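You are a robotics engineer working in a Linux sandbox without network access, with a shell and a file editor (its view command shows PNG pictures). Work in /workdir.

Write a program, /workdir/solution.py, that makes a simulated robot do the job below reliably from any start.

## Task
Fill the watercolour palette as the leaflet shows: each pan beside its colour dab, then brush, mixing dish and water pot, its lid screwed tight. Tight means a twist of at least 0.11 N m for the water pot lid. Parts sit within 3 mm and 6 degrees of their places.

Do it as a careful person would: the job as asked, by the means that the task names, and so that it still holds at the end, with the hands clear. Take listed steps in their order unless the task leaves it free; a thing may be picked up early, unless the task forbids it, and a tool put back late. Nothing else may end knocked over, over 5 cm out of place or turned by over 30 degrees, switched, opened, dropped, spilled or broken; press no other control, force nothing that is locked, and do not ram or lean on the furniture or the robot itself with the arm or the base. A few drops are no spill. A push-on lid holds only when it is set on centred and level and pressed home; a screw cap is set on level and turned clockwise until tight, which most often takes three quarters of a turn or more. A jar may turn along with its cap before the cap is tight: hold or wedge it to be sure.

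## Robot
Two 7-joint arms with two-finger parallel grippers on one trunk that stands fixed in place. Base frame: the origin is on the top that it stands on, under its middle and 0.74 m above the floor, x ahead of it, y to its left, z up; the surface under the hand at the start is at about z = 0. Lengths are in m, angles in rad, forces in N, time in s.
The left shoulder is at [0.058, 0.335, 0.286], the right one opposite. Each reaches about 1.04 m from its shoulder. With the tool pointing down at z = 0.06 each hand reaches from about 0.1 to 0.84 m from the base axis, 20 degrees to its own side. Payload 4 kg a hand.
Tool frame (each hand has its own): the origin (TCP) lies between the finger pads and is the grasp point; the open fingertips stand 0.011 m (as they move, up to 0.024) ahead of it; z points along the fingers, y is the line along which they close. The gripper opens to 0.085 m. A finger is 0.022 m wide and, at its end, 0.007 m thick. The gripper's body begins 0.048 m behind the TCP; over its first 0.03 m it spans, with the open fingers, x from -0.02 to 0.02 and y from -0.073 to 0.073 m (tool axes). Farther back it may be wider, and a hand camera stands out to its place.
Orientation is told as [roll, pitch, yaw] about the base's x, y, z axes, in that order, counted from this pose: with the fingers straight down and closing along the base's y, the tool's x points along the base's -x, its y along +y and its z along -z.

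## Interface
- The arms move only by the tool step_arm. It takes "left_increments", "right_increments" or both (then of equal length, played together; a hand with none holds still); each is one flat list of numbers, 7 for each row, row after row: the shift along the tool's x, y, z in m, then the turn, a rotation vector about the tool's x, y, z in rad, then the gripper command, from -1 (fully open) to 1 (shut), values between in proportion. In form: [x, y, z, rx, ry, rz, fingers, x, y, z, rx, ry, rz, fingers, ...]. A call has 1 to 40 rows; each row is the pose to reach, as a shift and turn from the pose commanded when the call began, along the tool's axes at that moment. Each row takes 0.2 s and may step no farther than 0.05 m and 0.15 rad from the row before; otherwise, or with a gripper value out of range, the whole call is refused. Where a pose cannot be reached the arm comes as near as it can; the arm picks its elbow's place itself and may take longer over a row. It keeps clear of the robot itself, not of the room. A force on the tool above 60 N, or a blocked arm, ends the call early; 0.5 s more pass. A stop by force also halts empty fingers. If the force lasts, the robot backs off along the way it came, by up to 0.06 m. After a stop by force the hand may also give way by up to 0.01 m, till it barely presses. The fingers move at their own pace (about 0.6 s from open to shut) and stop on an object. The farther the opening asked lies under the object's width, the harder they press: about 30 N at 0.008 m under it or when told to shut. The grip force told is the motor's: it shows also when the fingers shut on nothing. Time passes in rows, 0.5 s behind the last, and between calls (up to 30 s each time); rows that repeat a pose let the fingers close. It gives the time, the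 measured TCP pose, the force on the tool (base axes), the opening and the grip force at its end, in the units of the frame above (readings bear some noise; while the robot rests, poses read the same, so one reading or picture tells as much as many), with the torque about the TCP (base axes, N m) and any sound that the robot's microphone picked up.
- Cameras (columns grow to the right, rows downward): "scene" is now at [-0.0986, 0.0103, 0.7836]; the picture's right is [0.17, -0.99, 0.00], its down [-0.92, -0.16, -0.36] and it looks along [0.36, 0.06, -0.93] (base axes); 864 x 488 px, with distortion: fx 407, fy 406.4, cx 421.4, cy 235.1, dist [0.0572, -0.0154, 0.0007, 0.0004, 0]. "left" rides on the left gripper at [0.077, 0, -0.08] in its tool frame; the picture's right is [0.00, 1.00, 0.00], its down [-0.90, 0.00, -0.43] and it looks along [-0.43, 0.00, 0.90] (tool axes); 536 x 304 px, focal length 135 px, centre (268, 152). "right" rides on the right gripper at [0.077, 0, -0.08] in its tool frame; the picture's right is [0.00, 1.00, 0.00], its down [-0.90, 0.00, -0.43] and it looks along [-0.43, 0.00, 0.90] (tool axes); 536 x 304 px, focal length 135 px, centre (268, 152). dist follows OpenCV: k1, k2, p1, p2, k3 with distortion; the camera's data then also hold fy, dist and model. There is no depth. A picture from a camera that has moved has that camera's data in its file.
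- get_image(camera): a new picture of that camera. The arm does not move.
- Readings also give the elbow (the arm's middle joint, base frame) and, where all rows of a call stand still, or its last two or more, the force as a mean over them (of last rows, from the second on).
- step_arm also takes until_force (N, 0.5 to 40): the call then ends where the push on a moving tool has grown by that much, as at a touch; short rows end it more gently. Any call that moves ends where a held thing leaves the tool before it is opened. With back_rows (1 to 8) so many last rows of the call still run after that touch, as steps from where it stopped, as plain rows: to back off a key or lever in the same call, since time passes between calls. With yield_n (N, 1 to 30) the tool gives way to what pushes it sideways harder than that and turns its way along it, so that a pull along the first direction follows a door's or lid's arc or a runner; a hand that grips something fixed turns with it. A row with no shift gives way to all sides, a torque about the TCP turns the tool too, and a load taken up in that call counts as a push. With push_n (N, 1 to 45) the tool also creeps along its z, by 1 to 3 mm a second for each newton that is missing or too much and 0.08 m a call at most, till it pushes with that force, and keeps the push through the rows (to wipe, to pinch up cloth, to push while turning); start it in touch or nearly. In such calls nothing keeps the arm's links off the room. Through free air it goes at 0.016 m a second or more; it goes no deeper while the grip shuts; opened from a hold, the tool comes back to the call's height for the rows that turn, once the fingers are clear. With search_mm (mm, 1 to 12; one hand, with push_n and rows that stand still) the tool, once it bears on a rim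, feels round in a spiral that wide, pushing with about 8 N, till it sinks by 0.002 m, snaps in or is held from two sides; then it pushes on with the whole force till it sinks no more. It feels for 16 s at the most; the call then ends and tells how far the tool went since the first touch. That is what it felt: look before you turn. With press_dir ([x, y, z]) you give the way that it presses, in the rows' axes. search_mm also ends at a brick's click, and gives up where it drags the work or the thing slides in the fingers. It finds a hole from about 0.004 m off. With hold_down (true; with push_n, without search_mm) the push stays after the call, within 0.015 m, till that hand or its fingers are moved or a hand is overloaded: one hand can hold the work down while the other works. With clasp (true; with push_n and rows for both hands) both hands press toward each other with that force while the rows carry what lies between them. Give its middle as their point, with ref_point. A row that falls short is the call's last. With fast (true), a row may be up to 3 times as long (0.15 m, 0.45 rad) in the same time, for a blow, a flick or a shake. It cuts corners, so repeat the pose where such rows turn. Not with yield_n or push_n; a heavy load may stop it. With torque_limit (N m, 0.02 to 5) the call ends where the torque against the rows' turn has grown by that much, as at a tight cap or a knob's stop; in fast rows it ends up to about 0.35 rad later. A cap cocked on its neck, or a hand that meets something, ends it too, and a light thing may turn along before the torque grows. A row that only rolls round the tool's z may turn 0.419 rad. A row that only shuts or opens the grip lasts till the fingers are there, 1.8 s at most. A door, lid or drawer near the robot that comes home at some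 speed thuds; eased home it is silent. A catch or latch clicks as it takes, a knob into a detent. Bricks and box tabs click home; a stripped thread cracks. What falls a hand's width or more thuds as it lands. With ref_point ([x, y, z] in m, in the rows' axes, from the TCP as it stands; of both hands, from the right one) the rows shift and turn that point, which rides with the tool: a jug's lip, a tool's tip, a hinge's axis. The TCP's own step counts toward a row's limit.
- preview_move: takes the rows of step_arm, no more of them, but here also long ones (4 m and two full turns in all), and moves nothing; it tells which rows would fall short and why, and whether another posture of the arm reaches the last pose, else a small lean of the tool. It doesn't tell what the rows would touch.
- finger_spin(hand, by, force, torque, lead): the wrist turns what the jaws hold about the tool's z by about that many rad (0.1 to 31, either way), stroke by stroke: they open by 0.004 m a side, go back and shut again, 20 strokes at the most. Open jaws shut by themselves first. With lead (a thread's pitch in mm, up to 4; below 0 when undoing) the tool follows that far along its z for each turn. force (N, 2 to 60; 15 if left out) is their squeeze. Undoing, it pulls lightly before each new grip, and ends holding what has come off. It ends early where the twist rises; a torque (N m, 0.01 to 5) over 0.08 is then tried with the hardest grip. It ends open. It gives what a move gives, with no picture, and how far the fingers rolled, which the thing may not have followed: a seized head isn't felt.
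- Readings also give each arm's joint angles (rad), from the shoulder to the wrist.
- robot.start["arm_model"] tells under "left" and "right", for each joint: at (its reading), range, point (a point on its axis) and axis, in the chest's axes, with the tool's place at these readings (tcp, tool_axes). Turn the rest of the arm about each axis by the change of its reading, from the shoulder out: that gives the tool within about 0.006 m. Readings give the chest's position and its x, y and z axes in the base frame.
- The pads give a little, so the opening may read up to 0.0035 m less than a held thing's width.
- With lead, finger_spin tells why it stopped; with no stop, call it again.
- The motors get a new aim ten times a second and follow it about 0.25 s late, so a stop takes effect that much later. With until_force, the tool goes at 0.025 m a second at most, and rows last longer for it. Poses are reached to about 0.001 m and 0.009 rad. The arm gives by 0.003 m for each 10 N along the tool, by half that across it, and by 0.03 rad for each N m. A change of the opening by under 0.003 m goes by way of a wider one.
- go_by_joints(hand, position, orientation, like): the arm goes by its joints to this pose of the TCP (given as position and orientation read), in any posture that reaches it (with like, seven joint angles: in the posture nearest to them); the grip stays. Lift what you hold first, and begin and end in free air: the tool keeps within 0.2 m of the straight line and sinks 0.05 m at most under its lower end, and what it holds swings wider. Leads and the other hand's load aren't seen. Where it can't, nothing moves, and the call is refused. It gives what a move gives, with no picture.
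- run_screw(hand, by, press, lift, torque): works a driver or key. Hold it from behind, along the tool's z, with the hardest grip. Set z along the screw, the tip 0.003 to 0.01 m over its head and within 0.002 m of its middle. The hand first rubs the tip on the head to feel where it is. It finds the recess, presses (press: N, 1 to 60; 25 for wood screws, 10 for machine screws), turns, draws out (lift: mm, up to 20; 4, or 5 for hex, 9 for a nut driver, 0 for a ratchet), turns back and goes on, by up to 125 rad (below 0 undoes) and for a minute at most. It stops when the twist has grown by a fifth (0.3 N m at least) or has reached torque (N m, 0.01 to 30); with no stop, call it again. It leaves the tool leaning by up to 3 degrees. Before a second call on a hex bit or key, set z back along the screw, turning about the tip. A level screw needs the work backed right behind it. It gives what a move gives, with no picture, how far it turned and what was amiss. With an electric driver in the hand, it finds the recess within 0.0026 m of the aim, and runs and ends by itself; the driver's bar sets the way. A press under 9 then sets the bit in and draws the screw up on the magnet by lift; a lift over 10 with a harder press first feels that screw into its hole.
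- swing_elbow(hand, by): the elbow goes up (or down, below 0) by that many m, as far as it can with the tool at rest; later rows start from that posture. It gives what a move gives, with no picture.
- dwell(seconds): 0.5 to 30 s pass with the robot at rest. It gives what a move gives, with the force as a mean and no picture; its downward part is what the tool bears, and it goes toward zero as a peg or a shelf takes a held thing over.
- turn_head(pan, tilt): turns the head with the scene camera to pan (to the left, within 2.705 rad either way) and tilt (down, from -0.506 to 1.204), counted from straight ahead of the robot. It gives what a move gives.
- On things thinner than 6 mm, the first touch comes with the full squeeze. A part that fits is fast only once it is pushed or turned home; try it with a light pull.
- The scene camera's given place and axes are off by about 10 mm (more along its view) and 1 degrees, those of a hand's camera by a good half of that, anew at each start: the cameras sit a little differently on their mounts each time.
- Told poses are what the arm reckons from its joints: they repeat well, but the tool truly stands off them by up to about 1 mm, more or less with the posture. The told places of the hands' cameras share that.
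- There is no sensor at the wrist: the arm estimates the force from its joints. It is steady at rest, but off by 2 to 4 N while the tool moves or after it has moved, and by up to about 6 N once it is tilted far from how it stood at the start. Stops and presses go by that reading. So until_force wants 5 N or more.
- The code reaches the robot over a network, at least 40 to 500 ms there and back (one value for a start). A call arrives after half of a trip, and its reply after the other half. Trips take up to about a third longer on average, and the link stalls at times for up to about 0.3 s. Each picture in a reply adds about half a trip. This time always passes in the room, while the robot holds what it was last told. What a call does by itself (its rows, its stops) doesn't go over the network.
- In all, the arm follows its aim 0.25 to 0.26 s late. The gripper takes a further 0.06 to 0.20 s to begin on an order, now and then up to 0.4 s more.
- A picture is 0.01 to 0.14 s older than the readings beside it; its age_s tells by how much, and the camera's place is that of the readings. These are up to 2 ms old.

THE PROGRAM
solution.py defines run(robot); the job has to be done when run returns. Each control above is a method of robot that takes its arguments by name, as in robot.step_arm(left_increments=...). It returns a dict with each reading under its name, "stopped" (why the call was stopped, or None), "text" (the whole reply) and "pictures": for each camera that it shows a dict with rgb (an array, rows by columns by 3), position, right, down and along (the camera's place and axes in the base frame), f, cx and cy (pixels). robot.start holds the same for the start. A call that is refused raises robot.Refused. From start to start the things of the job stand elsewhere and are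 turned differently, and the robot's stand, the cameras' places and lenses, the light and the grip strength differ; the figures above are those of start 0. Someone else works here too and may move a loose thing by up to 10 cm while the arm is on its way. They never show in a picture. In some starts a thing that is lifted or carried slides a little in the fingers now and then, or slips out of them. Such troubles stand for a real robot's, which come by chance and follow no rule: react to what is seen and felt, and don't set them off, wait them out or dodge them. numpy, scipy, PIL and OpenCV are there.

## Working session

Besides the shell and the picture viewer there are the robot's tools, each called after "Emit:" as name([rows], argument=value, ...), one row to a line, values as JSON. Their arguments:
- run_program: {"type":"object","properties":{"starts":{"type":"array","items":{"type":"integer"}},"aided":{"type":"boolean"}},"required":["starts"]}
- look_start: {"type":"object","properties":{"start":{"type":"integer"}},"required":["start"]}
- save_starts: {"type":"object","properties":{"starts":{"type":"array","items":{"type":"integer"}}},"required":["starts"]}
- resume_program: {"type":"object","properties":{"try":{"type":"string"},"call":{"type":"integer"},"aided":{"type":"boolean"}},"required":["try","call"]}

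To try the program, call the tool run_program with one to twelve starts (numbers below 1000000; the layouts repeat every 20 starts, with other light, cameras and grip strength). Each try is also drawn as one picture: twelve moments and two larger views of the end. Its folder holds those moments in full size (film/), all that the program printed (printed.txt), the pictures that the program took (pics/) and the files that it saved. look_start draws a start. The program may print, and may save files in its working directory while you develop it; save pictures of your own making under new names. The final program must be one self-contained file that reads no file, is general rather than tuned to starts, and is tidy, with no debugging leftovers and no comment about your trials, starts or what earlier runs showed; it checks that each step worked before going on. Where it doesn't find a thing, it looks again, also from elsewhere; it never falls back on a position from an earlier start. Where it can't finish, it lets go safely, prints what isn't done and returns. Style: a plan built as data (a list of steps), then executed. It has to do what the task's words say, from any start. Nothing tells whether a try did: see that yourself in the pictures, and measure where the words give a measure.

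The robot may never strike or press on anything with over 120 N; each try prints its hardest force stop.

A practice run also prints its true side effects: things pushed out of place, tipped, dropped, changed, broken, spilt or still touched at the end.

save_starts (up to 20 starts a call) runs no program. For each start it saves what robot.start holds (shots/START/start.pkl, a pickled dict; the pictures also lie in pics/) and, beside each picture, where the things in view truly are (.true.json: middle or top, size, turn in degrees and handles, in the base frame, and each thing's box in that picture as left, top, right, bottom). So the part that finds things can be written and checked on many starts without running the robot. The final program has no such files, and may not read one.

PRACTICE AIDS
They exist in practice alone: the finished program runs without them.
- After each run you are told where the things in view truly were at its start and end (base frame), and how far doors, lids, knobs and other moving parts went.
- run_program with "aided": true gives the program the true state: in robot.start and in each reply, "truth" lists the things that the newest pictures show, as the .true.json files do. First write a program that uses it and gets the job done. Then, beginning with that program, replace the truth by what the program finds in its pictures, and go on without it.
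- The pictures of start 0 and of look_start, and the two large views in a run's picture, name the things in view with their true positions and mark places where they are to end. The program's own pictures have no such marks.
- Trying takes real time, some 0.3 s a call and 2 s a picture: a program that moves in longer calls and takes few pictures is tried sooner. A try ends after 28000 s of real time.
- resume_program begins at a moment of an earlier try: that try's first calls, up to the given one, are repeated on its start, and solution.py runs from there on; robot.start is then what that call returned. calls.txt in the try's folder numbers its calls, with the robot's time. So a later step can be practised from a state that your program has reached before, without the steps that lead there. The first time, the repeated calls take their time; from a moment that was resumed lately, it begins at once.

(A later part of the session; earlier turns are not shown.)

```bash
cd /workdir/dev; cat p9_job.py
```

```text
# ---------------------------------------------------------------- the job

HOVER = 0.045
SQUEEZE = 0.007
DRAWN_IN = 0.0008
MOST_SLIDE = 0.008
VAGUE = 20
OVERRUN = 0.08
LID_PITCH = 0.0022
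LID_TRAVEL = 0.0033
LID_TORQUE = 0.25
LEAST_THREAD = 3.5
ATTEMPTS = 20

# The middle pan of each three goes in first: the brush's cradles leave room to grip it only by its sides.
PLAN = [
    ("survey",),
    *(("put", name) for name in ("orange", "yellow", "red", "purple", "pink", "blue",
                                 "green", "teal", "ochre", "grey", "brown", "black")),
    ("inspect", *PAINTS),
    ("put", "brush"),
    ("put", "dish"),
    ("put", "pot"),
    ("put", "lid"),
    ("inspect", "dish", "lid"),
    ("inspect", *PAINTS, "brush"),
    ("withdraw",),
]


@dataclass(eq=False)
class Load:
    """A part in the fingers, with its pose in the tool's frame and the place where it was last felt."""
    name: str
    pose: np.ndarray
    width: float
    felt_at: np.ndarray


class Job(Bench):
    """The steps of the plan."""

    def __init__(self, robot):
        super().__init__(robot)
        self.load = None
        self.staged = set()
        self.threaded = 0

    def put(self, name):
        """Bring a part to its place, by way of a free spot where no single grip will do."""
        for _ in range(4):
            try:
                if name not in self.placed:
                    self.transfer(name)
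            except Cramped:
                self.make_room(name)
                raise
        if name not in self.placed:
            raise Setback("it does not sit in its place")
        for arm in self.arms:
            arm.spoilt.clear()

    def make_room(self, name):
        """Move the nearest loose part away from this one and its place; with none near, look round anew."""
        self.hindrances.clear()
        ends = [self.place_of(name), self.poses().get(name, self.place_of(name))]
        gaps = {other: min(apart(self.loose[other].pose, end) for end in ends) for other in self.loose if other != name}
        if min(gaps.values(), default=np.inf) < 0.07:
            self.transfer(min(gaps, key=gaps.get), aside=True)
        else:
            self.note_fixtures(self.overview())

    def inspect(self, *names):
        """Look the parts over from two sides, and put back any that is out of its place."""
        self.use(self.nearest_arm(self.palette[:3, 3]))
        corners = np.concatenate([apply(self.place_of(name), oblong(*KINDS[name].half)) for name in names])

        def from_side(side, tool, ray):
            return 6 * abs(ray @ self.palette[:3, 1] - side) + 10 * max(0, 0.85 - ray[2]) + 30 * unseen(tool, corners)

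        views = [self.look_at((corners.min(0) + corners.max(0)) / 2, CLOSE, functools.partial(from_side, side))
                 for side in (0.38, -0.38)]
        if not any(self.track_palette(view) for view in reversed(views)):
            self.find_palette()
        for name in [name for name in names if name in self.placed]:
            self.placed.remove(name)
            expected = Guess(name, self.place_of(name), 0)
            self.revise(views, expected)
            if name not in self.poses():
                self.loose[name] = expected
        for name in names:
            self.put(name)

    def withdraw(self):
        self.park(*self.arms)

    def recover(self):
        """Get the hand free and empty after a setback."""
        arm = self.arm
        if arm.aim[2, 3] < TRAVEL_HEIGHT:
            arm.follow([drawn_back(arm.aim, 0.035)])
        if self.load and self.holding():
            self.set_aside()
        elif self.load:
            name, back = self.load.name, self.load.felt_at - arm.aim[:3, 3]
            point = arm.aim[:3, 3] + back * OVERRUN / max(np.hypot(*back[:2]), OVERRUN)
            self.fallen[name] = flat(*point[:2], self.ground(point) + KINDS[name].half[2])
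            self.loose[name], self.load = Guess(name, self.fallen[name], VAGUE), None

    def plan(self, name, aside, boards=True):
        """The best transfer of a loose part: to its place, or else to a free spot."""
        kind, pose = KINDS[name], self.loose[name].pose
        rooms = {arm: self.room(arm, name, boards) for arm in self.arms}
        poses, places = kind.equals(pose), kind.equals(self.place_of(name))
        fitting = [grip for grip in grips_of(kind) if kind is not LID or np.allclose(grip.tool[:2, 2:], 0)]
        direct = None if aside or tilt_of(pose) > TIPPED else plan_transfer(rooms, fitting, poses, places, True)
        if direct and direct.grip.cost < 1.7 and direct.cost < 3:
            return direct
        ideal = plan_transfer(rooms, fitting, [raised(place, 0.04) for place in places], places, True)
        if direct and (name in self.staged or ideal is None):
            return direct
        if ideal is None:
            raise Cramped("there is no room for the fingers at its place")
        spots = self.free_spots(name, pose[:3, 3], ideal.arm)
        transfer = plan_detour(rooms, kind, pose, spots[:6], ideal.grip) or direct
        if transfer is None and not boards:
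            raise Cramped("there is no room to grip it")
        return transfer or self.plan(name, aside, boards=False)  # the fingers can feel for a board's edge

    def transfer(self, name, aside=False):
        if name not in self.loose:
            self.search(name)
        transfer = self.approach(name, aside)
        if transfer is None:
            return
        if name == "lid" and self.tight:
            return self.reseat_pot()
        self.grasp(name, transfer)
        if name == "lid" and self.threaded and apart(self.arm.pose, self.place_of(name)) < 0.006:
            self.screw()
        else:
            self.arm.move(drawn_back(self.arm.aim, 0.025), stride=0.02)
            if not transfer.final:
                return self.set_down(transfer.place)
            if not self.insert(transfer.place):
                return self.set_aside()
        self.measure(name, Stance(self.arm.aim, LOOK_OPENING, 0), first=True)

    def reseat_pot(self):
        """Set the pot in again where its tight lid shows it to be out of its place."""
        self.placed.discard("pot")
        self.loose["pot"] = Guess("pot", self.loose.pop("lid").pose @ inverse(PLACES["lid"]) @ PLACES["pot"], VAGUE)
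        self.put("pot")
        self.placed.add("lid")

    def approach(self, name, aside):
        """Measure a part and stand over it; gives the transfer to make, or None if it is in place."""
        for _ in range(3):
            known, transfer = self.loose[name], None
            tipped = tilt_of(known.pose) > TIPPED
            if not tipped and known.cost < VAGUE and apart(known.pose, self.place_of(name)) > 0.002:
                with contextlib.suppress(Setback):
                    transfer = self.plan(name, aside)
            self.use(transfer.arm if transfer else self.nearest_arm(known.pose[:3, 3]))
            hover = transfer and Stance(drawn_back(transfer.pick.tool, HOVER), transfer.pick.opening + 0.008, 0)
            self.measure(name, hover, first=not hover)
            if name in self.placed:
                return None
            if tilt_of(self.loose[name].pose) > TIPPED:
                if tipped:
                    break
            else:
                transfer = self.plan(name, aside)
                if transfer.arm is self.arm and self.arm.effort(self.arm.aim, transfer.pick.tool) < 0.2:
                    return transfer
        return self.plan(name, aside)

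    def holding(self):
        return -0.004 < self.arm.gap - self.load.width < 0.003

    def grasp(self, name, transfer):
        arm, pick = transfer.arm, transfer.pick
        self.use(arm)
        arm.travel(drawn_back(pick.tool, 0.025), self.room(arm, name), pick.opening)
        if arm.feel(pick.tool) or steps_between(arm.pose, pick.tool, 0.0025) > 1:
            self.note_hindrance()
            raise Setback("the fingers met something on the way down")
        arm.set_opening(transfer.grip.width - SQUEEZE)
        x, _, z = (inverse(arm.pose) @ pick.tool @ inverse(transfer.grip.tool))[:3, 3]
        pose = inverse(transfer.grip.tool)
        pose[[0, 2], 3] = x, z - DRAWN_IN
        self.load = Load(name, pose, transfer.grip.width, arm.pose[:3, 3])
        if not self.holding():
            self.note_hindrance()
            self.load = None
            arm.set_opening(pick.opening)
            raise Setback("the fingers did not close on it")
        del self.loose[name]
        self.fallen.pop(name, None)
        self.refuted.clear()
        self.hindrances.clear()

    def note_hindrance(self):
        """Remember where a grip failed, and that something is there if it held up the fingers."""
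        arm = self.arm
        arm.spoilt.append(arm.pose)
        if self.load is None or arm.gap > self.load.width:
            tips = arm.pose @ frame(UP * fingertip(arm.gap))
            self.hindrances.append(Solid(tips, (0.011, arm.gap / 2 + 0.006, 0.002)))

    def travel(self, arm, tool, opening=None):
        """Move a hand to a pose; one that holds a part keeps its grip."""
        if self.load is None or arm is not self.arm:
            return super().travel(arm, tool, opening)
        corners = apply(self.load.pose, KINDS[self.load.name].corners)
        arm.travel(tool, self.room(arm), load=np.r_[corners, along_sides(corners, 3)])
        if not self.holding():
            raise Setback("it slipped out of the fingers")
        self.load.felt_at = arm.pose[:3, 3]

    def release(self, opening, pose):
        """Let go of the load, which is then taken to lie at the given pose."""
        self.arm.set_opening(opening)
        self.loose[self.load.name] = Guess(self.load.name, pose, 0)
        self.load = None
        self.arm.move(drawn_back(self.arm.aim, HOVER), stride=0.02)

    def set_down(self, place):
        arm, load = self.arm, self.load
        self.travel(arm, raised(place.tool, 0.02))
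        self.staged.add(load.name)
        arm.feel(raised(place.tool, -0.009))
        self.release(place.opening + 0.004, arm.pose @ load.pose)

    def set_aside(self):
        """Put the load on the handiest free spot, to be gripped anew."""
        arm, load = self.arm, self.load
        rests = [frame(), frame(turn=levelled(arm.aim @ load.pose)[:3, :3])]
        for rest, spot in itertools.product(rests, self.free_spots(load.name, arm.aim[:3, 3], arm)):
            tools = [goal @ inverse(load.pose) for goal in resting(KINDS[load.name], spot, rest)]
            place = best_stance(arm, self.room(arm), [raised(tool, 0.003) for tool in tools],
                                load.width, RELEASE_PLAYS, arm.aim)
            if place:
                return self.set_down(place)
        return self.set_down(Stance(raised(arm.aim, 0.03 - arm.aim[2, 3]), load.width + RELEASE_PLAYS[0], 0))

    def insert(self, place):
        """Set the load in its place; gives False, still holding it, if it needs a new grip."""
        arm, load = self.arm, self.load
        seat = inverse(self.palette) @ place.tool @ load.pose
        seat = min(KINDS[load.name].equals(PLACES[load.name]), key=lambda pose: steps_between(pose, seat, 1))
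        for looked in (False, True):
            self.travel(arm, raised(self.palette @ seat @ inverse(load.pose), 0.025))
            view = arm.look()
            pose = measure_load(view, load)
            if pose is None:
                return False
            if not self.track_palette(view) and not looked:
                self.find_palette()
                continue
            tool = self.palette @ seat @ inverse(pose)
            if apart(tool, arm.pose) < 0.006:
                break
        else:
            self.travel(arm, raised(tool, 0.025))
        if load.name == "lid":
            tool = raised(tool, LID_TRAVEL)
        if not self.lower(tool):
            return False
        if load.name == "lid":
            self.threaded = 0
            self.screw()
        else:
            self.release(place.opening, self.palette @ seat)
        return True

    def lower(self, tool):
        """Lower the load by touch, feeling to the sides if it rests on a rim; tells whether it got down."""
        arm, sinks = self.arm, KINDS[self.load.name].sinks

        def height_at(shift):
            aim = frame(apply(flat(0, 0, 0, yaw_of(tool @ DOWN)), (*shift, 0))) @ tool
            if not arm.feel(raised(aim, sinks + 0.008)):
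                arm.feel(raised(aim, -0.002))
            if not self.holding():
                raise Setback("it slipped out of the fingers")
            return arm.pose[2, 3] - tool[2, 3]

        heights = {}
        for shift in ((0, 0), (0.0015, 0), (-0.0015, 0), (0, 0.0015), (0, -0.0015), (0.003, 0), (-0.003, 0)):
            heights[shift] = height_at(shift)
            if heights[shift] < 0.56 * sinks:
                return True
            arm.move(raised(arm.aim, sinks + 0.002))
        shift = min(heights, key=lambda shift: heights[shift] + 0.5 * np.hypot(*shift))
        return self.load.name != "lid" and heights[shift] < MOST_SLIDE and height_at(shift) < MOST_SLIDE

    def screw(self):
        """Turn the lid on the pot until it is tight, backing it off if it binds early, and let go."""
        arm, self.load = self.arm, None
        self.loose["lid"] = Guess("lid", self.place_of("lid"), 0)
        for _ in range(3):
            rolled, why = arm.spin(12, force=15, torque=LID_TORQUE, lead=1000 * LID_PITCH)
            self.threaded += rolled
            self.tight = "torque asked" in why and self.threaded > LEAST_THREAD
            if self.tight:
                break
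            if self.threaded < LEAST_THREAD:
                arm.spin(-self.threaded - 1, force=30)
                self.threaded = 0
        arm.move(drawn_back(arm.aim, HOVER), stride=0.02)


def measure_load(view, load):
    """The pose of a held part in the tool's frame; None if it has slid far in the fingers.

    One view cannot tell a shift along the tool's x from one along its z, so each gets half the blame.
    The brush shows neither: it is checked once it lies in its cradles.
    """
    if load.name == "brush":
        return load.pose
    pose, matched = fit_part([view], load.name, view.tool @ load.pose,
                             np.array([0.003, 0.0004, 0.0003, 0.02, 0.04, 0.02]), 4, held=True)
    shift = (inverse(view.tool) @ pose - load.pose)[0, 3]
    if matched < 0.3 or abs(shift) > 0.005:
        return None
    return frame(np.clip(shift, -0.0012, 0.0012) * np.array([0.55, 0, 0.55])) @ load.pose


def run(robot):
    job = Job(robot)
    troubles = (Setback, robot.Refused, ValueError, cv2.error)  # the last two: a picture that upsets a fit
    for index, (action, *things) in enumerate(PLAN):
        for attempt in range(ATTEMPTS):
            try:
                if attempt:
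                    job.recover()
                getattr(job, action)(*things)
                break
            except troubles as trouble:
                print(f"{action} {' '.join(things)}: {trouble}")
        else:
            with contextlib.suppress(*troubles):
                job.recover()
                job.withdraw()
            print("Not done:", "; ".join(" ".join(step) for step in PLAN[index:]))
            return
    print("The palette is filled and the lid is tight.")
```

```bash
cd /workdir/dev; cat p5_room.py p6_arm.py p7_plan.py
```

```text
# ---------------------------------------------------------------- the surroundings

def best_flat_pose(score, low, high, steps):
    """The (x, y, yaw) between two bounds that scores best, searched from coarse to fine."""
    low, high, steps = map(np.array, (low, high, steps))
    for _ in range(3):
        xs, ys, yaws = (np.arange(a, b + 1e-9, step) for a, b, step in zip(low, high, steps))
        shifts = lattice(xs, ys, [0])
        scores = np.array([score(lambda points: apply(flat(0, 0, 0, yaw), points) + shifts[:, None])
                           for yaw in yaws])
        k, i = np.unravel_index(scores.argmax(), scores.shape)
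        best = np.r_[shifts[i, :2], yaws[k]]
        low, high, steps = best - 1.5 * steps, best + 1.5 * steps, steps / 3
    return flat(best[0], best[1], 0, best[2]), scores.max()


def find_leaflet(view, palette):
    """The leaflet: a leaning sheet with a bright margin round a lot of print."""
    light = np.log(view.rgb.min(-1) + 10)
    print_ = cv2.blur(np.minimum(abs(cv2.Laplacian(cv2.blur(light, (2, 2)), cv2.CV_32F)), 0.3), (7, 7))
    middle = LEAFLET.mean(0)
    margin, beyond = (apply(LEAFLET_LEAN, along_sides(LEAFLET + np.sign(LEAFLET - middle) * d, 10))
                      for d in (-0.005, 0.007))
    sheet = apply(LEAFLET_LEAN, lattice([0], np.linspace(-0.18, 0.18, 7), np.linspace(0.03, 0.27, 5)))

    def score(placed):
        step = pick(light, view.project(placed(margin))) - pick(light, view.project(placed(beyond)))
        return np.clip(step, -0.2, 0.3).mean(1) + pick(print_, view.project(placed(sheet))).mean(1)

    x, y = palette[:2, 3]
    pose, quality = best_flat_pose(score, (x + 0.07, y - 0.35, -0.4), (x + 0.36, y + 0.35, 0.4), (0.007, 0.01, 0.04))
    return pose if quality > 0.17 else None


def find_wall(view, palette):
    """The foot of the wall behind the palette: a line of shade runs along it."""
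    xs = palette[0, 3] + np.arange(0.3, 0.6, 0.004)
    grid = lattice(xs, palette[1, 3] + np.linspace(-0.9, 0.4, 90), [0]).reshape(len(xs), -1, 3)
    light = np.log(view.colour_at(view.project(grid)).mean(-1) + 0.02)
    shade = np.clip(light[:-12] + light[12:] - 2 * light[6:-6], -0.2, 0.2).mean(1)
    return flat(xs[6 + shade.argmax()], palette[1, 3], 0)


def find_boards(view):
    """The poses of the wooden boards."""
    colour = cv2.GaussianBlur(view.rgb, (0, 0), 0.6) / view.camera.white.astype(np.float32)
    warmth = (colour[..., 0] - colour[..., 2]) / (colour[..., 0] + 0.05)
    table = lattice(np.linspace(0.05, 0.45, 30), np.linspace(-0.45, 0.45, 60), [0])
    warmth -= np.percentile(pick(warmth, view.project(table)), 30)
    wood = np.clip((warmth - 0.05) / 0.1, 0, 1) * (warmth < 0.6) * view.clear
    wood = (wood - 0.4 * view.clear).astype(np.float32)
    inner, outer = (np.concatenate([along_sides(BOARD + np.sign(BOARD) * (d, d, 0) * way, 9) for d in (0.003, 0.012)])
                    for way in (-1, 1))
    inner = np.r_[inner, lattice(*[np.linspace(-0.08, 0.08, 5)] * 2, [BOARD_TOP])]
    boards = []

    def score(placed):
        return pick(wood, view.project(placed(inner))).mean(1) - 0.7 * pick(wood, view.project(placed(outer))).mean(1)

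    for _ in range(2):
        pose, quality = best_flat_pose(score, (0.15, -0.6, -0.5), (0.55, 0.6, 0.5), (0.015, 0.015, 0.1))
        if quality > 0.4:
            boards.append(pose)
            cv2.fillConvexPoly(wood, view.project(apply(pose, BOARD)).astype(np.int32), -0.4)
    return boards


def find_clutter(view):
    """Places covered by large, strongly coloured things such as cloths, at the height that a heap may have there."""
    colour = cv2.blur(view.rgb, (3, 3)) / view.camera.white
    paleness = (colour.min(-1) / (colour.max(-1) + 1e-3)).astype(np.float32)
    grid = lattice(*(np.arange(low, high, 0.025) for low, high in WORKSPACE.T), [0])
    vivid = (paleness < 0.58 * np.median(pick(paleness, view.project(grid)))).astype(np.uint8) * view.clear
    vivid = cv2.morphologyEx(cv2.morphologyEx(vivid, cv2.MORPH_CLOSE, np.ones((3, 3))),
                             cv2.MORPH_OPEN, cv2.getStructuringElement(cv2.MORPH_ELLIPSE, (23, 23)))
    heights = np.zeros(len(grid))
    for inset, seen, height in ((0.02, 0.04, 0.05), (0.028, 0.05, 0.085), (0.036, 0.08, 0.12)):
        bodies = grid[:, None] + np.r_[ring(inset, 0.005, 8), ring(0.012, seen, 8)]
        heights[pick(vivid, view.project(bodies), cv2.INTER_NEAREST).all(1)] = height
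    return (grid + np.outer(heights, UP))[heights > 0]


@dataclass
class Solid:
    """A box or an upright cylinder; berth is the room that one would like to leave round it."""
    pose: np.ndarray
    half: tuple
    round: bool = False
    berth: float = 0.0


class Room:
    """A set of solids to keep clear of."""

    def __init__(self, solids):
        self.into = np.array([inverse(s.pose) for s in solids])
        self.half = np.array([s.half for s in solids])
        self.round = np.array([s.round for s in solids])
        self.berth = np.array([s.berth for s in solids])

    def distances(self, points, which=slice(None)):
        """Distance from each solid to each point, below zero inside."""
        into, half, round_ = self.into[which], self.half[which], self.round[which]
        local = abs(points @ into[:, :3, :3].transpose(0, 2, 1) + into[:, None, :3, 3])
        local[round_, :, 0] = np.hypot(local[round_, :, 0], local[round_, :, 1])
        local[round_, :, 1] = 0
        beyond = local - half[:, None]
        return np.linalg.norm(np.maximum(beyond, 0), axis=-1) + np.minimum(beyond.max(-1), 0)

    def gaps(self, points):
        """Least distance from each solid to a cluster of points; exact where it is small."""
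        middle = points.mean(0, keepdims=True)
        gaps = self.distances(middle)[:, 0] - np.linalg.norm(points - middle, axis=1).max()
        close = gaps < 0.03
        gaps[close] = self.distances(points, close).min(1)
        return gaps

    def hand_gaps(self, tool, opening, closing_to=None):
        """Least distance from each solid to a hand, with an allowance for all but its fingertips."""
        tips, *rest = hand_points(round(opening, 4), round(closing_to or opening, 4))
        return np.min([self.gaps(apply(tool, tips))] + [self.gaps(apply(tool, p)) - 0.004 for p in rest], 0)

    def crowding(self, gaps):
        return np.maximum(1 - gaps / (self.berth + 1e-6), 0).max()

    def hides(self, eye, point, ahead=0.02):
        line = np.linspace(point + unit(eye - point) * ahead, eye + unit(point - eye) * 0.03, 60)
        return self.distances(line).min() < 0


@functools.lru_cache(None)
def hand_points(opening, closing_to):
    """Points on a hand's surface in the tool's frame: fingertips, linkage, camera and wrist."""
    tip, half = fingertip(opening), opening / 2

    def paired(xs, ys, zs):
        return lattice(xs, np.r_[ys, np.negative(ys)], zs)

    across = np.linspace(-0.011, 0.011, 5)
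    tips = np.r_[paired(across, [half, half + 0.007], tip - np.array([0, 0.005, 0.011, 0.018])),
                 paired(across, [closing_to / 2 + 0.001, closing_to / 2 + 0.005], [fingertip(closing_to)])]
    links = np.r_[paired([-0.011, 0, 0.011], [half + 0.004, half + 0.012], [tip - 0.026, tip - 0.036]),
                  paired([-0.018, 0, 0.018], [half + 0.01, half + 0.026], [tip - 0.048]),
                  paired([-0.02, 0.02], [0.01, 0.035, min(half + 0.05, 0.073)], [-0.048, -0.063, -0.078])]
    camera = np.r_[lattice([0.055, 0.075, 0.095], [-0.022, 0, 0.022], [-0.073, -0.11]),
                   lattice([0.085], [-0.05, 0, 0.05], [-0.15, -0.19])]
    wrist = np.concatenate([ring(0.045 if z > -0.24 else 0.06, z, 10) for z in np.arange(-0.085, -0.37, -0.035)])
    return tips, links, camera, wrist


def rod(start, end, radius):
    axis = unit(end - start)
    side = unit(np.cross(axis, (0.8, 0.6, 0.01)))
    pose = frame((start + end) / 2, np.c_[side, np.cross(axis, side), axis])
    return Solid(pose, (radius, radius, np.linalg.norm(end - start) / 2 + radius / 2), True, 0.02)


def palette_solids(palette):
    def block(x, y, half_x, half_y, top, **more):
        return Solid(palette @ flat(x, y, 0), (half_x, half_y, top), **more)

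    return [block(0, -0.037, 0.069, 0.114, FLOOR + 0.001),
            *(block(x, 0, 0.018, 0.071, FLOOR + 0.0043) for x in (-ROW, ROW)),
            *(block(0, y, 0.007, 0.004, FLOOR + 0.0145, berth=0.004) for y in (0.026, -0.0325)),
            block(ROW, SEATS_Y, 0.0225, 0.0225, FLOOR + 0.011),
            block(-ROW, SEATS_Y, 0.0265, 0.0265, FLOOR + 0.0058, round=True)]


def board_solids(board):
    return [Solid(board, (0.122, 0.127, BOARD_TOP + 0.001)),
            *(Solid(board @ flat(0, y, 0), (0.122, 0.0045, 0.0104)) for y in (-0.123, 0.123))]


def leaflet_solids(leaflet):
    """The sheet and the stand behind it."""
    return [Solid(leaflet @ LEAFLET_LEAN @ frame((0.02, 0, 0.15)), (0.025, 0.216, 0.155), berth=0.02),
            Solid(leaflet @ frame((0.16, 0, 0)), (0.04, 0.21, 0.2), berth=0.02)]


def wall_solids(wall):
    """The wall, and the door handle that stands out from it beside the table."""
    return [Solid(wall @ frame((0.2, 0, 0)), (0.215, 1.5, 1.5), berth=0.04),
            Solid(wall @ frame((0, 0.7, 0.3)), (0.08, 0.22, 0.1), berth=0.04)]


def part_solids(name, pose):
    if name == "pot":
        return [Solid(pose @ frame((0, 0, -0.003)), (0.018, 0.018, 0.015), berth=0.006),
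                Solid(pose, (0.014, 0.014, 0.018), True)]
    return [Solid(pose, KINDS[name].half, KINDS[name].round, 0.006)]


# ---------------------------------------------------------------- the arms

DOWN = frame(turn=np.diag([-1.0, 1.0, -1.0]))
UPPER_ARM, FOREARM, HAND = 0.4208, 0.3143, 0.3095
FULL_OPENING = 0.085
TOUCH = 6.5
TRAVEL_HEIGHT = 0.08
HOME_POSTURE = [-1.07, 0.1, 0.0, 1.89, 0.0, 1.16, 1.6]


class Setback(Exception):
    """An attempt did not go as planned."""


class Cramped(Setback):
    """Other things leave the fingers no room."""


class Arm:
    def __init__(self, robot, name, side):
        self.robot, self.name, self.side = robot, name, side
        self.shoulder = np.array([0.06, 0.33 * side, 0.286])
        self.home = flat(0.22, 0.62 * side, 0.27, np.radians(150) * side) @ DOWN
        self.camera = Camera()
        self.opening = FULL_OPENING
        self.spoilt = []
        self.read(robot.start)
        self.aim = self.pose

    def read(self, reply):
        turn = Rotation.from_euler("xyz", reply[self.name + "_orientation"]).as_matrix()
        self.pose = frame(reply[self.name + "_position"], turn) @ DOWN
        self.gap = reply[self.name + "_finger_gap"]
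        self.elbow = np.array(reply[self.name + "_elbow"])
        self.joints = np.array(reply[self.name + "_joint angles"])

    def solids(self, whole):
        """The arm's column, and if asked its moving links too."""
        chain = [self.shoulder * (1, 1, 0), self.shoulder]
        if whole:
            chain += [self.elbow, *apply(self.pose, [(0, 0, -HAND), (0.02, 0, -0.01)])]
        return [rod(a, b, radius) for a, b, radius in zip(chain, chain[1:], (0.05, 0.065, 0.06, 0.08))]

    def to_wrist(self, pose):
        return pose[:3, 3] - HAND * pose[:3, 2] - self.shoulder

    def bearing(self, pose):
        x, y, _ = self.to_wrist(pose)
        return np.arctan2(y, x)

    def twist(self, pose):
        """The hand's turn from the middle of the last joint's range."""
        return wrap(yaw_of(pose @ DOWN) - self.bearing(pose) - np.pi)

    def present_twist(self):
        by_joint = -self.side * (self.joints[4] + self.joints[6])
        return by_joint + wrap(self.twist(self.aim) - by_joint)

    def strain(self, pose):
        """How awkward a tool pose is for this arm; infinite where it is out of reach."""
        wrist = self.to_wrist(pose)
        reach, twist, bearing = np.linalg.norm(wrist), abs(self.twist(pose)), self.side * self.bearing(pose)
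        if not (0.256 < np.hypot(*wrist[:2]) and reach < 0.715 and twist < 2.45 and -1.5 < bearing < 2.1):
            return np.inf
        if np.hypot(*(wrist + (0, 2 * self.shoulder[1], 0))[:2]) < 0.19:
            return np.inf
        slope = np.arcsin(wrist[2] / reach) - np.arccos(
            (reach ** 2 + FOREARM ** 2 - UPPER_ARM ** 2) / (2 * reach * FOREARM))
        outward, upward = unit(wrist[:2]) @ pose[:2, 2], pose[2, 2]
        bend = outward * np.sin(slope) - upward * np.cos(slope)
        if bend < 0 or outward * np.cos(slope) + upward * np.sin(slope) < np.cos(1.9):
            return np.inf
        failures = sum(steps_between(pose, other, 0.035) < 1.5 for other in self.spoilt)
        return 10 * max(0, 0.3 - reach, reach - 0.62) + 0.6 * max(0, twist - 1.6) + 3 * max(0, 0.25 - bend) + failures

    def effort(self, start, goal):
        """A measure of the way between two poses."""
        return (np.linalg.norm(goal[:3, 3] - start[:3, 3]) + 0.2 * abs(self.twist(goal) - self.twist(start))
                + 0.2 * np.linalg.norm(goal[:3, 2] - start[:3, 2]))

    def swing(self, start, goal, stride):
        """Poses from start to goal that keep the wrist off the shoulder and off its stop."""
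        ends = []
        for pose, twist in ((start, self.present_twist()), (goal, self.twist(goal))):
            lean = turn_of(flat(0, 0, 0, -self.bearing(pose)) @ pose @ DOWN @ flat(0, 0, 0, -twist - np.pi))
            ends.append(np.r_[self.bearing(pose), np.hypot(*self.to_wrist(pose)[:2]), pose[2, 3], twist, lean])
        sweep = min(abs(ends[1][0] - ends[0][0]), 3) + 1e-6
        poses = []
        for share in np.linspace(0, 1, 160)[1:]:
            bearing, radius, z, twist, *lean = ends[0] + share * (ends[1] - ends[0])
            chord = np.sin(sweep) / (np.sin(sweep * (1 - share)) / ends[0][1] + np.sin(sweep * share) / ends[1][1])
            easy = 0.31 + 0.25 * np.linalg.norm(lean) + 0.6 * max(0, z - 0.17)
            wrist = flat(*self.shoulder, bearing) @ frame((max(chord, min(radius, easy)), 0, 0), lean)
            pose = wrist @ flat(0, 0, -HAND, twist + np.pi) @ DOWN
            poses.append(raised(pose, z - pose[2, 3]))
        lengths = np.cumsum([steps_between(a, b, stride) for a, b in zip([start] + poses, poses)])
        marks = np.linspace(0, lengths[-1], int(lengths[-1] * 1.15) + 2)[1:-1]
        return [poses[i] for i in np.searchsorted(lengths, marks)] + [goal]

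    def rows(self, poses, stride):
        rows, last = [], self.aim
        for pose in poses:
            count = max(1, int(np.ceil(steps_between(last, pose, stride))))
            for share in np.arange(1, count + 1) / count:
                step = inverse(self.aim) @ blend(last, pose, share)
                rows.append([*step[:3, 3], *turn_of(step), 1 - 2 * self.opening / FULL_OPENING])
            last = pose
        return rows

    def follow(self, poses, stride=0.045, **options):
        """Move through the poses; gives why the move was stopped, or None."""
        poses = list(poses)
        while poses:
            count = min(len(poses), 18)
            while count > 1 and len(self.rows(poses[:count], stride)) > 20:
                count -= 1
            batch, poses = poses[:count], poses[count:]
            numbers = [float(x) for row in self.rows(batch, stride) for x in row]
            reply = self.robot.step_arm(**{self.name + "_increments": numbers}, **options)
            self.read(reply)
            if reply["stopped"] or steps_between(self.pose, batch[-1], 0.008) > 0.5:
                self.aim = self.pose
                return reply["stopped"] or "the hand fell short"
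            self.aim = blend(batch[-1], self.pose, 0.3)
        return None

    def move(self, *poses, stride=0.045):
        stopped = self.follow(poses, stride)
        if stopped:
            raise Setback(stopped)

    def feel(self, pose):
        """Move gently toward a pose; tells whether a touch, felt twice, stopped the hand short of it."""
        return all(self.follow([pose], until_force=TOUCH) and steps_between(self.pose, pose, short) > 1
                   for short in (0.004, 0.002))

    def set_opening(self, opening):
        self.opening = float(np.clip(opening, 0, FULL_OPENING))
        self.follow([self.aim] * 3)

    def travel(self, goal, room, opening=None, load=None):
        """Go up, across and down to a pose, as low as is clear; load: points of a held part."""
        stride = 0.04 if load is None else 0.03
        routes = []
        for height in TRAVEL_HEIGHT + np.array([0, 0.012, 0.025, 0.04, 0.07, 0.1, 0.15, 0.19]):
            start, end = (raised(pose, max(0, height - pose[2, 3])) for pose in (self.aim, goal))
            route = [start, *self.swing(start, end, stride)]
            gap = min(min(room.hand_gaps(pose, max(self.gap, opening or 0)).min(),
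                          1 if load is None else room.gaps(apply(pose, load)).min()) for pose in route)
            routes.append((gap - 0.05 * height, route))
            if gap >= 0.012:
                break
        _, route = max(routes, key=lambda route: route[0])
        try:
            if opening is not None:
                if route[0][2, 3] > self.aim[2, 3] + 0.015:
                    self.move(route[0], stride=stride)
                self.opening = opening
            self.move(*route, goal, goal)
        except Setback:
            self.spoilt.append(goal)
            raise

    def tangled(self):
        """Whether the shoulder or the wrist has turned over."""
        return self.joints[1] < 0 or abs(self.joints[4]) > 1.6 or self.joints[5] < -0.6

    def change_posture(self, pose):
        """Go by the joints to a pose, in a posture like that at home; tells whether there was a way."""
        angles = Rotation.from_matrix((pose @ DOWN)[:3, :3]).as_euler("xyz")
        try:
            self.read(self.robot.go_by_joints(hand=self.name, position=pose[:3, 3].tolist(),
                                              orientation=angles.tolist(), like=HOME_POSTURE))
        except self.robot.Refused:
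            return False
        self.aim = self.pose
        return True

    def untangle(self):
        """At home, take the posture that leaves all joints room; a wrist turns over only when straight."""
        if (self.tangled() or abs(self.joints - HOME_POSTURE).max() > 1.2) and not self.change_posture(self.home):
            wrist = apply(self.aim, (0, 0, -HAND))
            self.move(frame(wrist, 0.9 * unit(np.cross(wrist - self.shoulder, UP))) @ frame(-wrist) @ self.aim)
            self.change_posture(self.aim)
            self.move(self.home)

    def look(self):
        picture = self.robot.get_image(camera=self.name)["pictures"][self.name]
        return View(picture, self.camera, self.pose, self.gap)

    def spin(self, by, **options):
        """Turn what lies between the fingers; gives how far they rolled and why they stopped."""
        reply = self.robot.finger_spin(hand=self.name, by=by, **options)
        self.read(reply)
        self.aim, self.opening = self.pose, min(self.gap, FULL_OPENING)
        return abs(reply["fingers rolled"]), reply["stopped"] or ""


def steps_between(a, b, stride):
    """How many rows it takes from one pose to another."""
    turn = np.arccos(np.clip((np.sum(a[:3, :3] * b[:3, :3]) - 1) / 2, -1, 1))
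    return max(np.linalg.norm(b[:3, 3] - a[:3, 3]) / stride, turn / 0.135)


# ---------------------------------------------------------------- choosing grips and views

STEEPEST = np.cos(np.radians(63))
PICK_PLAYS = (0.014, 0.009, 0.005)
RELEASE_PLAYS = (0.006, 0.0035)
LOOK_OPENING = 0.05

# Places in the tool's frame that its camera sees past the fingers.
IN_SIGHT = np.array([(0.02, 0, 0), (0.11, 0, 0), (0.05, 0.07, 0), (0.05, -0.07, 0), (0.09, 0.06, 0), (0.09, -0.06, 0)])
CLOSE = np.concatenate([IN_SIGHT + UP * z for z in (0.06, 0.08, 0.11, 0.16)])
NEAR = np.concatenate([IN_SIGHT + UP * z for z in (0.09, 0.14)])
FAR = np.concatenate([IN_SIGHT + UP * z for z in (0.14, 0.2)])


@dataclass(eq=False)
class Grip:
    """The tool's pose in a part's frame."""
    tool: np.ndarray
    width: float
    cost: float


@dataclass(eq=False)
class Stance:
    """A tool pose at which a part is taken or left, with the fingers' opening there."""
    tool: np.ndarray
    opening: float
    cost: float


@dataclass(eq=False)
class Transfer:
    arm: Arm
    grip: Grip
    pick: Stance
    place: Stance
    cost: float
    final: bool


@functools.lru_cache(None)
def grips_of(kind):
    """All ways to grip a kind of part, the surest first."""
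    patch = lattice(np.linspace(-1, 1, 13) * kind.patch[0], [0], np.linspace(-1, 1, 17) * kind.patch[1])
    grips = []
    for hold, yaw in itertools.product(kind.holds, np.radians(range(0, 360 // kind.symmetry, 90))):
        side = flat(*hold, yaw)
        width = 2 * abs(side[:3, 1] @ kind.half)
        for pitch, shift, depth in itertools.product(np.radians(range(-165, 181, 15)), np.arange(-3, 4) * 0.003,
                                                     0.004 - 0.0015 * np.arange(8)):
            tips = frame(turn=(0, pitch, 0)) @ DOWN @ frame((shift, 0, depth))
            x, _, z = apply(inverse(tips), patch).T
            covered = (abs(x) < 0.0111) & (z < 0)
            if width < 0.05 and covered.mean() > 0.2:
                cost = (1.5 * (1 - covered.mean()) + 1.2 * abs(pitch) + 1.7 * (hold != kind.holds[0])
                        + 60 * abs(patch[covered, 0].mean()) + 20 * abs(shift))
                grips.append(Grip(side @ tips @ frame((0, 0, -fingertip(width))), width, cost))
    return sorted(grips, key=lambda grip: grip.cost)


def drawn_back(tool, by):
    """The tool moved up between the planes of its fingers."""
    return frame(by * unit(UP - tool[2, 1] * tool[:3, 1])) @ tool


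def best_stance(arm, room, tools, width, plays, start, limit=np.inf):
    """The easiest of these tool poses that is clear and costs less than the limit, or None."""
    tools = [tool for tool in tools if -tool[2, 2] > STEEPEST]
    costs = [arm.strain(tool) + 1.5 * (1 + tool[2, 2]) + 0.6 * np.tanh(arm.effort(start, tool)) for tool in tools]
    best = None
    for index in np.argsort(costs):
        tool = tools[index]
        for rank, play in enumerate(plays):
            cost = costs[index] + 0.35 * rank
            if cost >= limit:
                break
            gaps = room.hand_gaps(tool, width + play, width)
            cost += 0.7 * room.crowding(gaps)
            if gaps.min() > 0 and cost < limit and all(
                    room.hand_gaps(drawn_back(tool, by), width + play).min() > 0 for by in (0.015, 0.05)):
                best, limit = Stance(tool, width + play, cost), cost
    return best


def plan_transfer(rooms, grips, poses, goals, final):
    """The best way to take a part from one of its equal poses to one of the goals, or None."""
    best, limit = None, np.inf
    for grip in grips:
        picks, places = (np.array(some) @ grip.tool for some in (poses, goals))
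        if max(picks[:, 2, 2].min(), places[:, 2, 2].min()) > -STEEPEST:
            continue
        for arm, room in rooms.items():
            pick = best_stance(arm, room, picks, grip.width, PICK_PLAYS, arm.aim, limit - grip.cost)
            place = pick and best_stance(arm, room, places, grip.width, RELEASE_PLAYS, pick.tool,
                                         limit - grip.cost - pick.cost)
            if place:
                limit = grip.cost + pick.cost + place.cost
                best = Transfer(arm, grip, pick, place, limit, final)
        if grip.cost > limit or (best and grip.cost > best.grip.cost + 1):
            break
    return best


def resting(kind, spot, rest):
    """Poses of a part that lies on a spot, turned all ways."""
    return [flat(*spot, yaw) @ raised(rest, -kind.bottom(rest)) for yaw in np.radians(range(0, 360, 30))]


def plan_detour(rooms, kind, pose, spots, last_grip):
    """A transfer to a free spot that leaves a part fit for its last grip, nearer to upright, or handy for that."""
    def plan(poses, goals):
        return plan_transfer(rooms, grips_of(kind), poses, goals, False) if goals else None

    def better(spot):
        if tilt_of(pose) > 2.2:
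            return resting(kind, spot, frame(turn=ON_SIDE if kind is PAN else ON_END))
        return [goal for goal in resting(kind, spot, frame())
                if any(arm.strain(equal @ last_grip.tool) < 1 for arm in rooms for equal in kind.equals(goal))]

    for spot in spots:
        transfer = plan(kind.equals(pose), better(spot))
        if transfer:
            return transfer
    for spot in spots if tilt_of(pose) > TIPPED else []:
        lying = resting(kind, spot, frame(turn=levelled(pose)[:3, :3]))
        onward = plan([equal for one in lying for equal in kind.equals(one)], better(spot))
        transfer = onward and plan(kind.equals(pose), kind.equals(onward.pick.tool @ inverse(onward.grip.tool)))
        if transfer:
            return transfer
    return None


def eye_of(tool):
    return apply(tool, CAMERA_IN_TOOL[:3, 3])


def unseen(tool, points):
    """The share of the points that the hand's camera would have out of its picture or behind the fingers."""
    seen = apply(inverse(tool @ CAMERA_IN_TOOL), points)
    x, y = (seen[:, :2] / np.maximum(seen[:, 2:], 1e-3)).T
    return np.mean((abs(x) > 1.6) | (abs(y) > 0.95) | (y > 0.08) & (abs(x) > 0.17))


def vantage(arm, room, point, offsets, wish):
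    """A tool pose that has the point in sight at one of the offsets; wish(tool, ray) adds to its cost."""
    leans = [(0, 0, 0), *ring(0.35, 0, 4), *ring(0.75, 0, 4)]
    options = []
    for yaw, lean in itertools.product(yaw_of(arm.aim @ DOWN) + np.radians(range(0, 360, 30)), leans):
        turned = flat(*point, yaw) @ frame(turn=lean) @ DOWN
        for offset in offsets:
            tool = frame(apply(turned, np.negative(offset)), turned[:3, :3])
            sight = eye_of(tool) - point
            if 0.6 < unit(sight)[2] < 0.975:
                cost = arm.strain(tool) + 0.6 * np.linalg.norm(lean) + 8 * np.linalg.norm(sight)
                if cost < np.inf:
                    options.append((cost + arm.effort(arm.aim, tool) + wish(tool, unit(sight)), tool))
    for _, tool in sorted(options, key=lambda option: option[0]):
        gaps = room.hand_gaps(tool, LOOK_OPENING)
        if gaps.min() > 0.015 and not room.crowding(gaps) and not room.hides(eye_of(tool), point, 0.03):
            return tool
    raise Setback("there is no room to look from")
```

```bash
cd /workdir/dev; cat dbg.py rs.py crop.py t_lost.py t_re.py
```

```text
# ---- debugging recorder
import pickle as _pk, time as _tm, traceback as _tb
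np.set_printoptions(precision=1, suppress=True, linewidth=200)
class _Rec:
    def __init__(s, r):
        s.r = r; s.start = r.start; s.Refused = r.Refused; s.n = 0; s.t = 0; s.truth = []; s.live = not type(r).__name__.startswith('Fake')
        if s.live: s.f = open('shots.pkl', 'wb'); s.dump('start', {}, r.start)
    def dump(s, n, k, o):
        if not s.live: return
        if isinstance(o, dict):
            o = dict(o); o['pictures'] = {c: {**p, 'rgb': int(np.asarray(p['rgb']).astype(np.int64).sum())} for c, p in (o.get('pictures') or {}).items()}
        _pk.dump((n, k, o), s.f); s.f.flush()
    def __getattr__(s, n):
        def call(**k):
            if s.t > 2000: raise RuntimeError('too long')
            try: o = getattr(s.r, n)(**k)
            except s.Refused as e: s.dump(n, k, str(e)); print('   REFUSED', n, e); raise
            s.n += 1; s.dump(n, k, o); s.t = o.get('t', s.t)
            if n == 'get_image' and o.get('truth'): s.truth = o['truth']['things'] if isinstance(o['truth'], dict) else o['truth']
            snd = [l for l in o['text'].split('\n') if 'sound' in l or 'heard' in l or 'leant' in l]
            if (o.get('stopped') and 'as was asked' not in o['stopped']) or snd: _p('STOP', o.get('stopped'), snd)
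            if n == 'finger_spin': _p('spin', o['fingers rolled'], o[k['hand'] + '_position'])
            for h in ('left', 'right'):
                if h + '_increments' in k and abs(o[h + '_joint angles'][2]) > 1.7: _p('POSTURE', h, o[h + '_joint angles'])
            return o
        return call
def _p(*a): print('  [%d %.0fs]' % (_R.n, _R.t), *a)
def _fmt(p): return '%s y%.0f t%.1f' % (p[:3, 3] * 1000, np.degrees(yaw_of(p)), np.degrees(tilt_of(p)))
def _vs(name, p):
    key = {'brush': 'pocket brush', 'pot': 'square water pot', 'dish': 'mixing dish', 'lid': 'water pot lid'}.get(name, 'paint pan')
    c = [t for t in _R.truth if t['name'] == key]
    if not c: return ''
    t = min(c, key=lambda t: np.linalg.norm(t['centre'] - p[:3, 3]))
    return '| err %s y%.0f true t%s' % ((p[:3, 3] - t['centre']) * 1000, (np.degrees(yaw_of(p)) - t['yaw'] + 45) % 90 - 45, t['tilt'])
def _after(owner, fn, hook):
    f = owner[fn] if isinstance(owner, dict) else getattr(owner, fn)
    def g(*a, **k):
        t = _tm.process_time(); r = f(*a, **k); hook(r, _tm.process_time() - t, *a); return r
    owner.__setitem__(fn, g) if isinstance(owner, dict) else setattr(owner, fn, g)
_vi = View.__init__
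def _vinit(s, *a, **k): _vi(s, *a, **k); s.call = _R.n
View.__init__ = _vinit
def _keep(what, views, name, pose, r):
    _R.dump('#' + what, dict(calls=[v.call for v in views], name=name, pose=pose, result=r, palette=_J.palette, boards=_J.boards, cam=dict(vars(views[0].camera))), None)
_after(globals(), 'measure_part', lambda r, t, v, k, *g: (_keep('measure', v, k.name, k.pose, r and (r.pose, r.cost)), _p('measure', k.name, ('%s c%.2f %s %s' % (_fmt(r.pose), r.cost, KINDS[k.name].face(r.pose).colour or '', _vs(k.name, r.pose))) if r else 'NONE at ' + _fmt(k.pose) + _vs(k.name, k.pose))))
_after(globals(), 'measure_load', lambda r, t, v, l: (_keep('load', [v], l.name, l.pose, r), _p('load', l.name, 'NONE' if r is None else _vs(l.name, v.tool @ r))))
_after(globals(), 'fit_camera', lambda r, t, c, *a: _p('camera', c.mount[:3, 3] * 1000, turn_of(c.mount) * 1000, c.white, 'palette', _fmt(r), [len(d) for _, d in a[0]], 'misfit %.2f' % max(np.median(abs(dab_errors(v, d, r))) for v, d in a[0])))
_after(Job, 'plan', lambda r, t, j, n, *a: _p('plan %s %s w%.0f lean%.0f/%.0f play%.0f c%.1f/%.1f %s %.1fs' % (n, r.arm.name, r.grip.width * 1000, np.degrees(tilt_of(r.pick.tool @ DOWN)), np.degrees(tilt_of(r.place.tool @ DOWN)), (r.pick.opening - r.grip.width) * 1000, r.grip.cost, r.cost, '' if r.final else 'STAGE', t)))
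_SEEN = []
def _stock(r, t, j, v, *a):
    new = [(n, g) for n, g in j.loose.items() if g not in _SEEN and g.cost > .6]; _SEEN.extend(g for n, g in new); _keep('stock', [v], None, None, None)
    _p('stock %.1fs' % t, ' '.join('%s(%.0f,%.0f)%.1f' % (n, *g.pose[:2, 3] * 1000, g.cost) for n, g in new), 'MISSING', *[n for n in KINDS if n not in j.poses()])
_after(Job, 'take_stock', _stock)
_after(Job, 'lower', lambda r, t, j, tool, *a: _p('lower', r, (j.arm.pose - tool)[:3, 3] * 1000, 'palette', _fmt(j.palette)))
_after(Job, '__init__', lambda r, t, j, *a: globals().__setitem__('_J', j))
ATTEMPTS = 10
_after(globals(), 'fit_part', lambda r, t, v, n, p, s, *a: s[1] == 0.0004 and _p('held', n, (inverse(v[0].tool) @ (r[0] - p))[:3, 3] * 1000, np.degrees(turn_of(inverse(v[0].tool) @ r[0] @ inverse(p) @ v[0].tool)), 'm%.2f' % r[1], 'prior', _vs(n, p)))
_tv, _mv = Arm.travel, Arm.move
def _travel(s, goal, room, *a, **k):
    s._room = room
    try: _tv(s, goal, room, *a, **k)
    finally: s._room = None
def _move(s, *poses, **k):
    if getattr(s, '_room', None):
        g = np.array([s._room.hand_gaps(p, s.gap) for p in poses]); i, j = np.unravel_index(g.argmin(), g.shape)
        if g.min() < 0.002: _p('ROUTE gap %.0f at %d/%d' % (g.min() * 1000, i, len(poses)), s.name, _fmt(poses[i] @ DOWN), 'solid', inverse(s._room.into[j])[:3, 3] * 1000, s._room.half[j] * 1000)
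    _mv(s, *poses, **k)
Arm.travel, Arm.move = _travel, _move
_run = run
def run(robot):
    global _R
    _R = _Rec(robot); t = _tm.time(); c = _tm.process_time()
    try: _run(_R)
    except Exception:
        if not _R.live: raise
        print(_tb.format_exc())
    if _R.live: _R.f.close()
    print((' ' * 3100 + '\n') + 'calls', _R.n, 'sim', _R.t, 'real %.0f cpu %.0f' % (_tm.time() - t, _tm.process_time() - c))
from lg import *
from pc import *
from viz import overlay
np.set_printoptions(precision=1,suppress=True,linewidth=200)
KEY={'brush':'pocket brush','pot':'square water pot','dish':'mixing dish','lid':'water pot lid'}
class Run:
    def __init__(s,r):
        s.name=r; s.C=[]; s.R=[]
        for n,k,o in load(r):
            if n[0]=='#': s.R.append(dict(k,what=n[1:],at=len(s.C)-1))
            elif isinstance(o,dict): s.C.append((n,k,{**s.C[-1][2],**o} if n=='get_image' else o))
        s.cam={}
        for k in s.R:
            c=s.C[k['calls'][0]][1]['camera']; s.cam.setdefault(c,Camera(**k['cam']))
        s.shots=[i for i,c in enumerate(s.C) if c[0]=='get_image']
    def view(s,i):
        n,k,o=s.C[i]; c=k['camera']; cam=s.cam.get(c,Camera())
        if c=='scene': return View(o['pictures'][c],cam)
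        return View(o['pictures'][c],cam,s.tool(i,c),o[c+'_finger_gap'])
    def tool(s,i,c):
        o=s.C[i][2]; return frame(o[c+'_position'],Rotation.from_euler('xyz',o[c+'_orientation']).as_matrix())@DOWN
    def truth(s,i):
        t=s.C[i][2].get('truth') or []; return t['things'] if isinstance(t,dict) else t
    def near(s,i,name,p):
        c=[t for t in s.truth(i) if t['name']==KEY.get(name,'paint pan')]
        return min(c,key=lambda t:np.linalg.norm(t['centre']-p[:3,3])) if c else None
    def rec(s,at,what=None,name=None): return [k for k in s.R if k['at']==at and what in (None,k['what']) and name in (None,k['name'])][0]
    def bench(s,k):
        class R: start=s.C[k['at']][2]; Refused=KeyError
        j=Job(R); j.palette=k['palette']; j.boards=k['boards']; j.head=s.cam['scene']
        j.note_fixtures(s.view([r for r in s.R if r['what']=='stock'][0]['calls'][0]))
        for a in j.arms: a.camera=s.cam.get(a.name,a.camera)
        c=s.C[k['calls'][0]][1]['camera']; j.arm=j.arms[c=='right']
        return j
    def moves(s,a,b):
        for i in range(a,b+1):
            n,k,o=s.C[i]; h=k.get('hand') or k.get('camera') or ('left' if 'left_increments' in k else 'right')
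            if h=='scene' or n=='get_image': continue
            print(i,h,np.array(o[h+'_position'])*1000,np.degrees(o[h+'_orientation']).round(),np.round(o[h+'_joint angles'],1),'g%.1f'%(o[h+'_finger_gap']*1000),np.round(o[h+'_force']),(o['stopped'] or '')[:40],*[v for q,v in o.items() if 'out of reach' in q])
def fmt(p): return '%s y%.0f t%.1f'%(p[:3,3]*1000,np.degrees(yaw_of(p)),np.degrees(tilt_of(p)))
from rs import *
import sys
# crop.py RUN:call:name[:radius] -> both views round the true place of the most tilted thing of that kind near the guess
ims=[]
for a in sys.argv[1:]:
    s,at,n=a.split(':')[:3]; r=Run(s); k=r.rec(int(at),'measure',n)
    for c in k['calls']:
        v=r.view(c); T=[t for t in r.truth(c) if t['name']==KEY.get(n,'paint pan') and np.linalg.norm(t['centre']-k['pose'][:3,3])<.09]
        t=max(T,key=lambda t:t['tilt']) if T else dict(centre=k['pose'][:3,3]); print(s,c,t.get('centre'),t.get('yaw'),t.get('tilt'))
        m=v.project(np.array([t['centre']]))[0]; R=45
        im=cv2.resize(cv2.getRectSubPix(v.rgb.astype(np.uint8),(2*R+1,2*R+1),tuple(map(float,m))),(320,320),interpolation=cv2.INTER_CUBIC); ims.append(im)
mont(ims,'/tmp/a.png',4)
from rs import *
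import sys
# t_lost.py RUN:call:name:x,y,z:lastcall -> rank and cost of the right guess in each later view
for a in sys.argv[1:]:
    s,at,n,p,last=a.split(':'); r=Run(s); k=r.rec(int(at),'measure',n); j=r.bench(k); p=np.array(eval(p))/1000
    print('==',a)
    for c in [c for c in r.shots if k['calls'][0]<=c<=int(last)]:
        v=r.view(c)
        if not v.shows(v.project(p[None]))[0] or (np.linalg.norm(v.pose[:3,3]-p)>.36 and r.C[c][1]['camera']!='scene'): continue
        G=guess_poses(v,n,j.ground); ok=[(i,g) for i,g in enumerate(G) if np.linalg.norm(g.pose[:2,3]-p[:2])<.016]
        print(c,r.C[c][1]['camera'],'d%.2f'%np.linalg.norm(v.pose[:3,3]-p),' '.join('#%d c%.1f+%.1f t%.0f m%.2f'%(i,g.cost,j.doubt(g),np.degrees(tilt_of(g.pose)),fit_part([v],n,g.pose,spread(0.003, 0.001, 0.03, 0.2),2)[1]) for i,g in ok[:2]))
# t_re.py RUN_startN[:call,call..] ... : replays measure records with the present code; prints those that differ (or the named ones)
from rs import *
import sys,time
def placed(r,k,j):
    T=r.truth(k['calls'][0])+r.truth(k['calls'][1])
    return {n for n in KINDS if n!=k['name'] and any(t['name']==KEY.get(n,'paint pan') and t['tilt']<8+180*(n=='brush') and np.linalg.norm(t['centre']-j.place_of(n)[:3,3])<.003 for t in T)}
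for a in sys.argv[1:]:
    s,*c=a.split(':'); c=[int(x) for x in c[0].split(',')] if c else None; r=Run(s); j=None; N=0; T=0
    for k in r.R:
        if k['what']!='measure' or (c and k['at'] not in c): continue
        j=j or r.bench(k); j.palette=k['palette']; j.placed=placed(r,k,j)
        vs=[r.view(i) for i in k['calls']]; t0=time.time()
        g=measure_part(vs,Guess(k['name'],k['pose'],0),j.ground,j.possible); o=k['result']; N+=1; T+=time.time()-t0
        if c or (g is None)!=(o is None) or g and abs(g.pose-o[0]).max()>1e-3:
            t=r.near(k['calls'][1],k['name'],g.pose if g else o[0] if o else k['pose'])
            print(s,k['at'],k['name'],'old',o and fmt(o[0])+' c%.2f'%o[1],'| new',g and g.name+fmt(g.pose)+' c%.2f'%g.cost,'| true',t and (t['centre'],t['tilt']))
    print(s,N,'%.2fs each'%(T/N))
```

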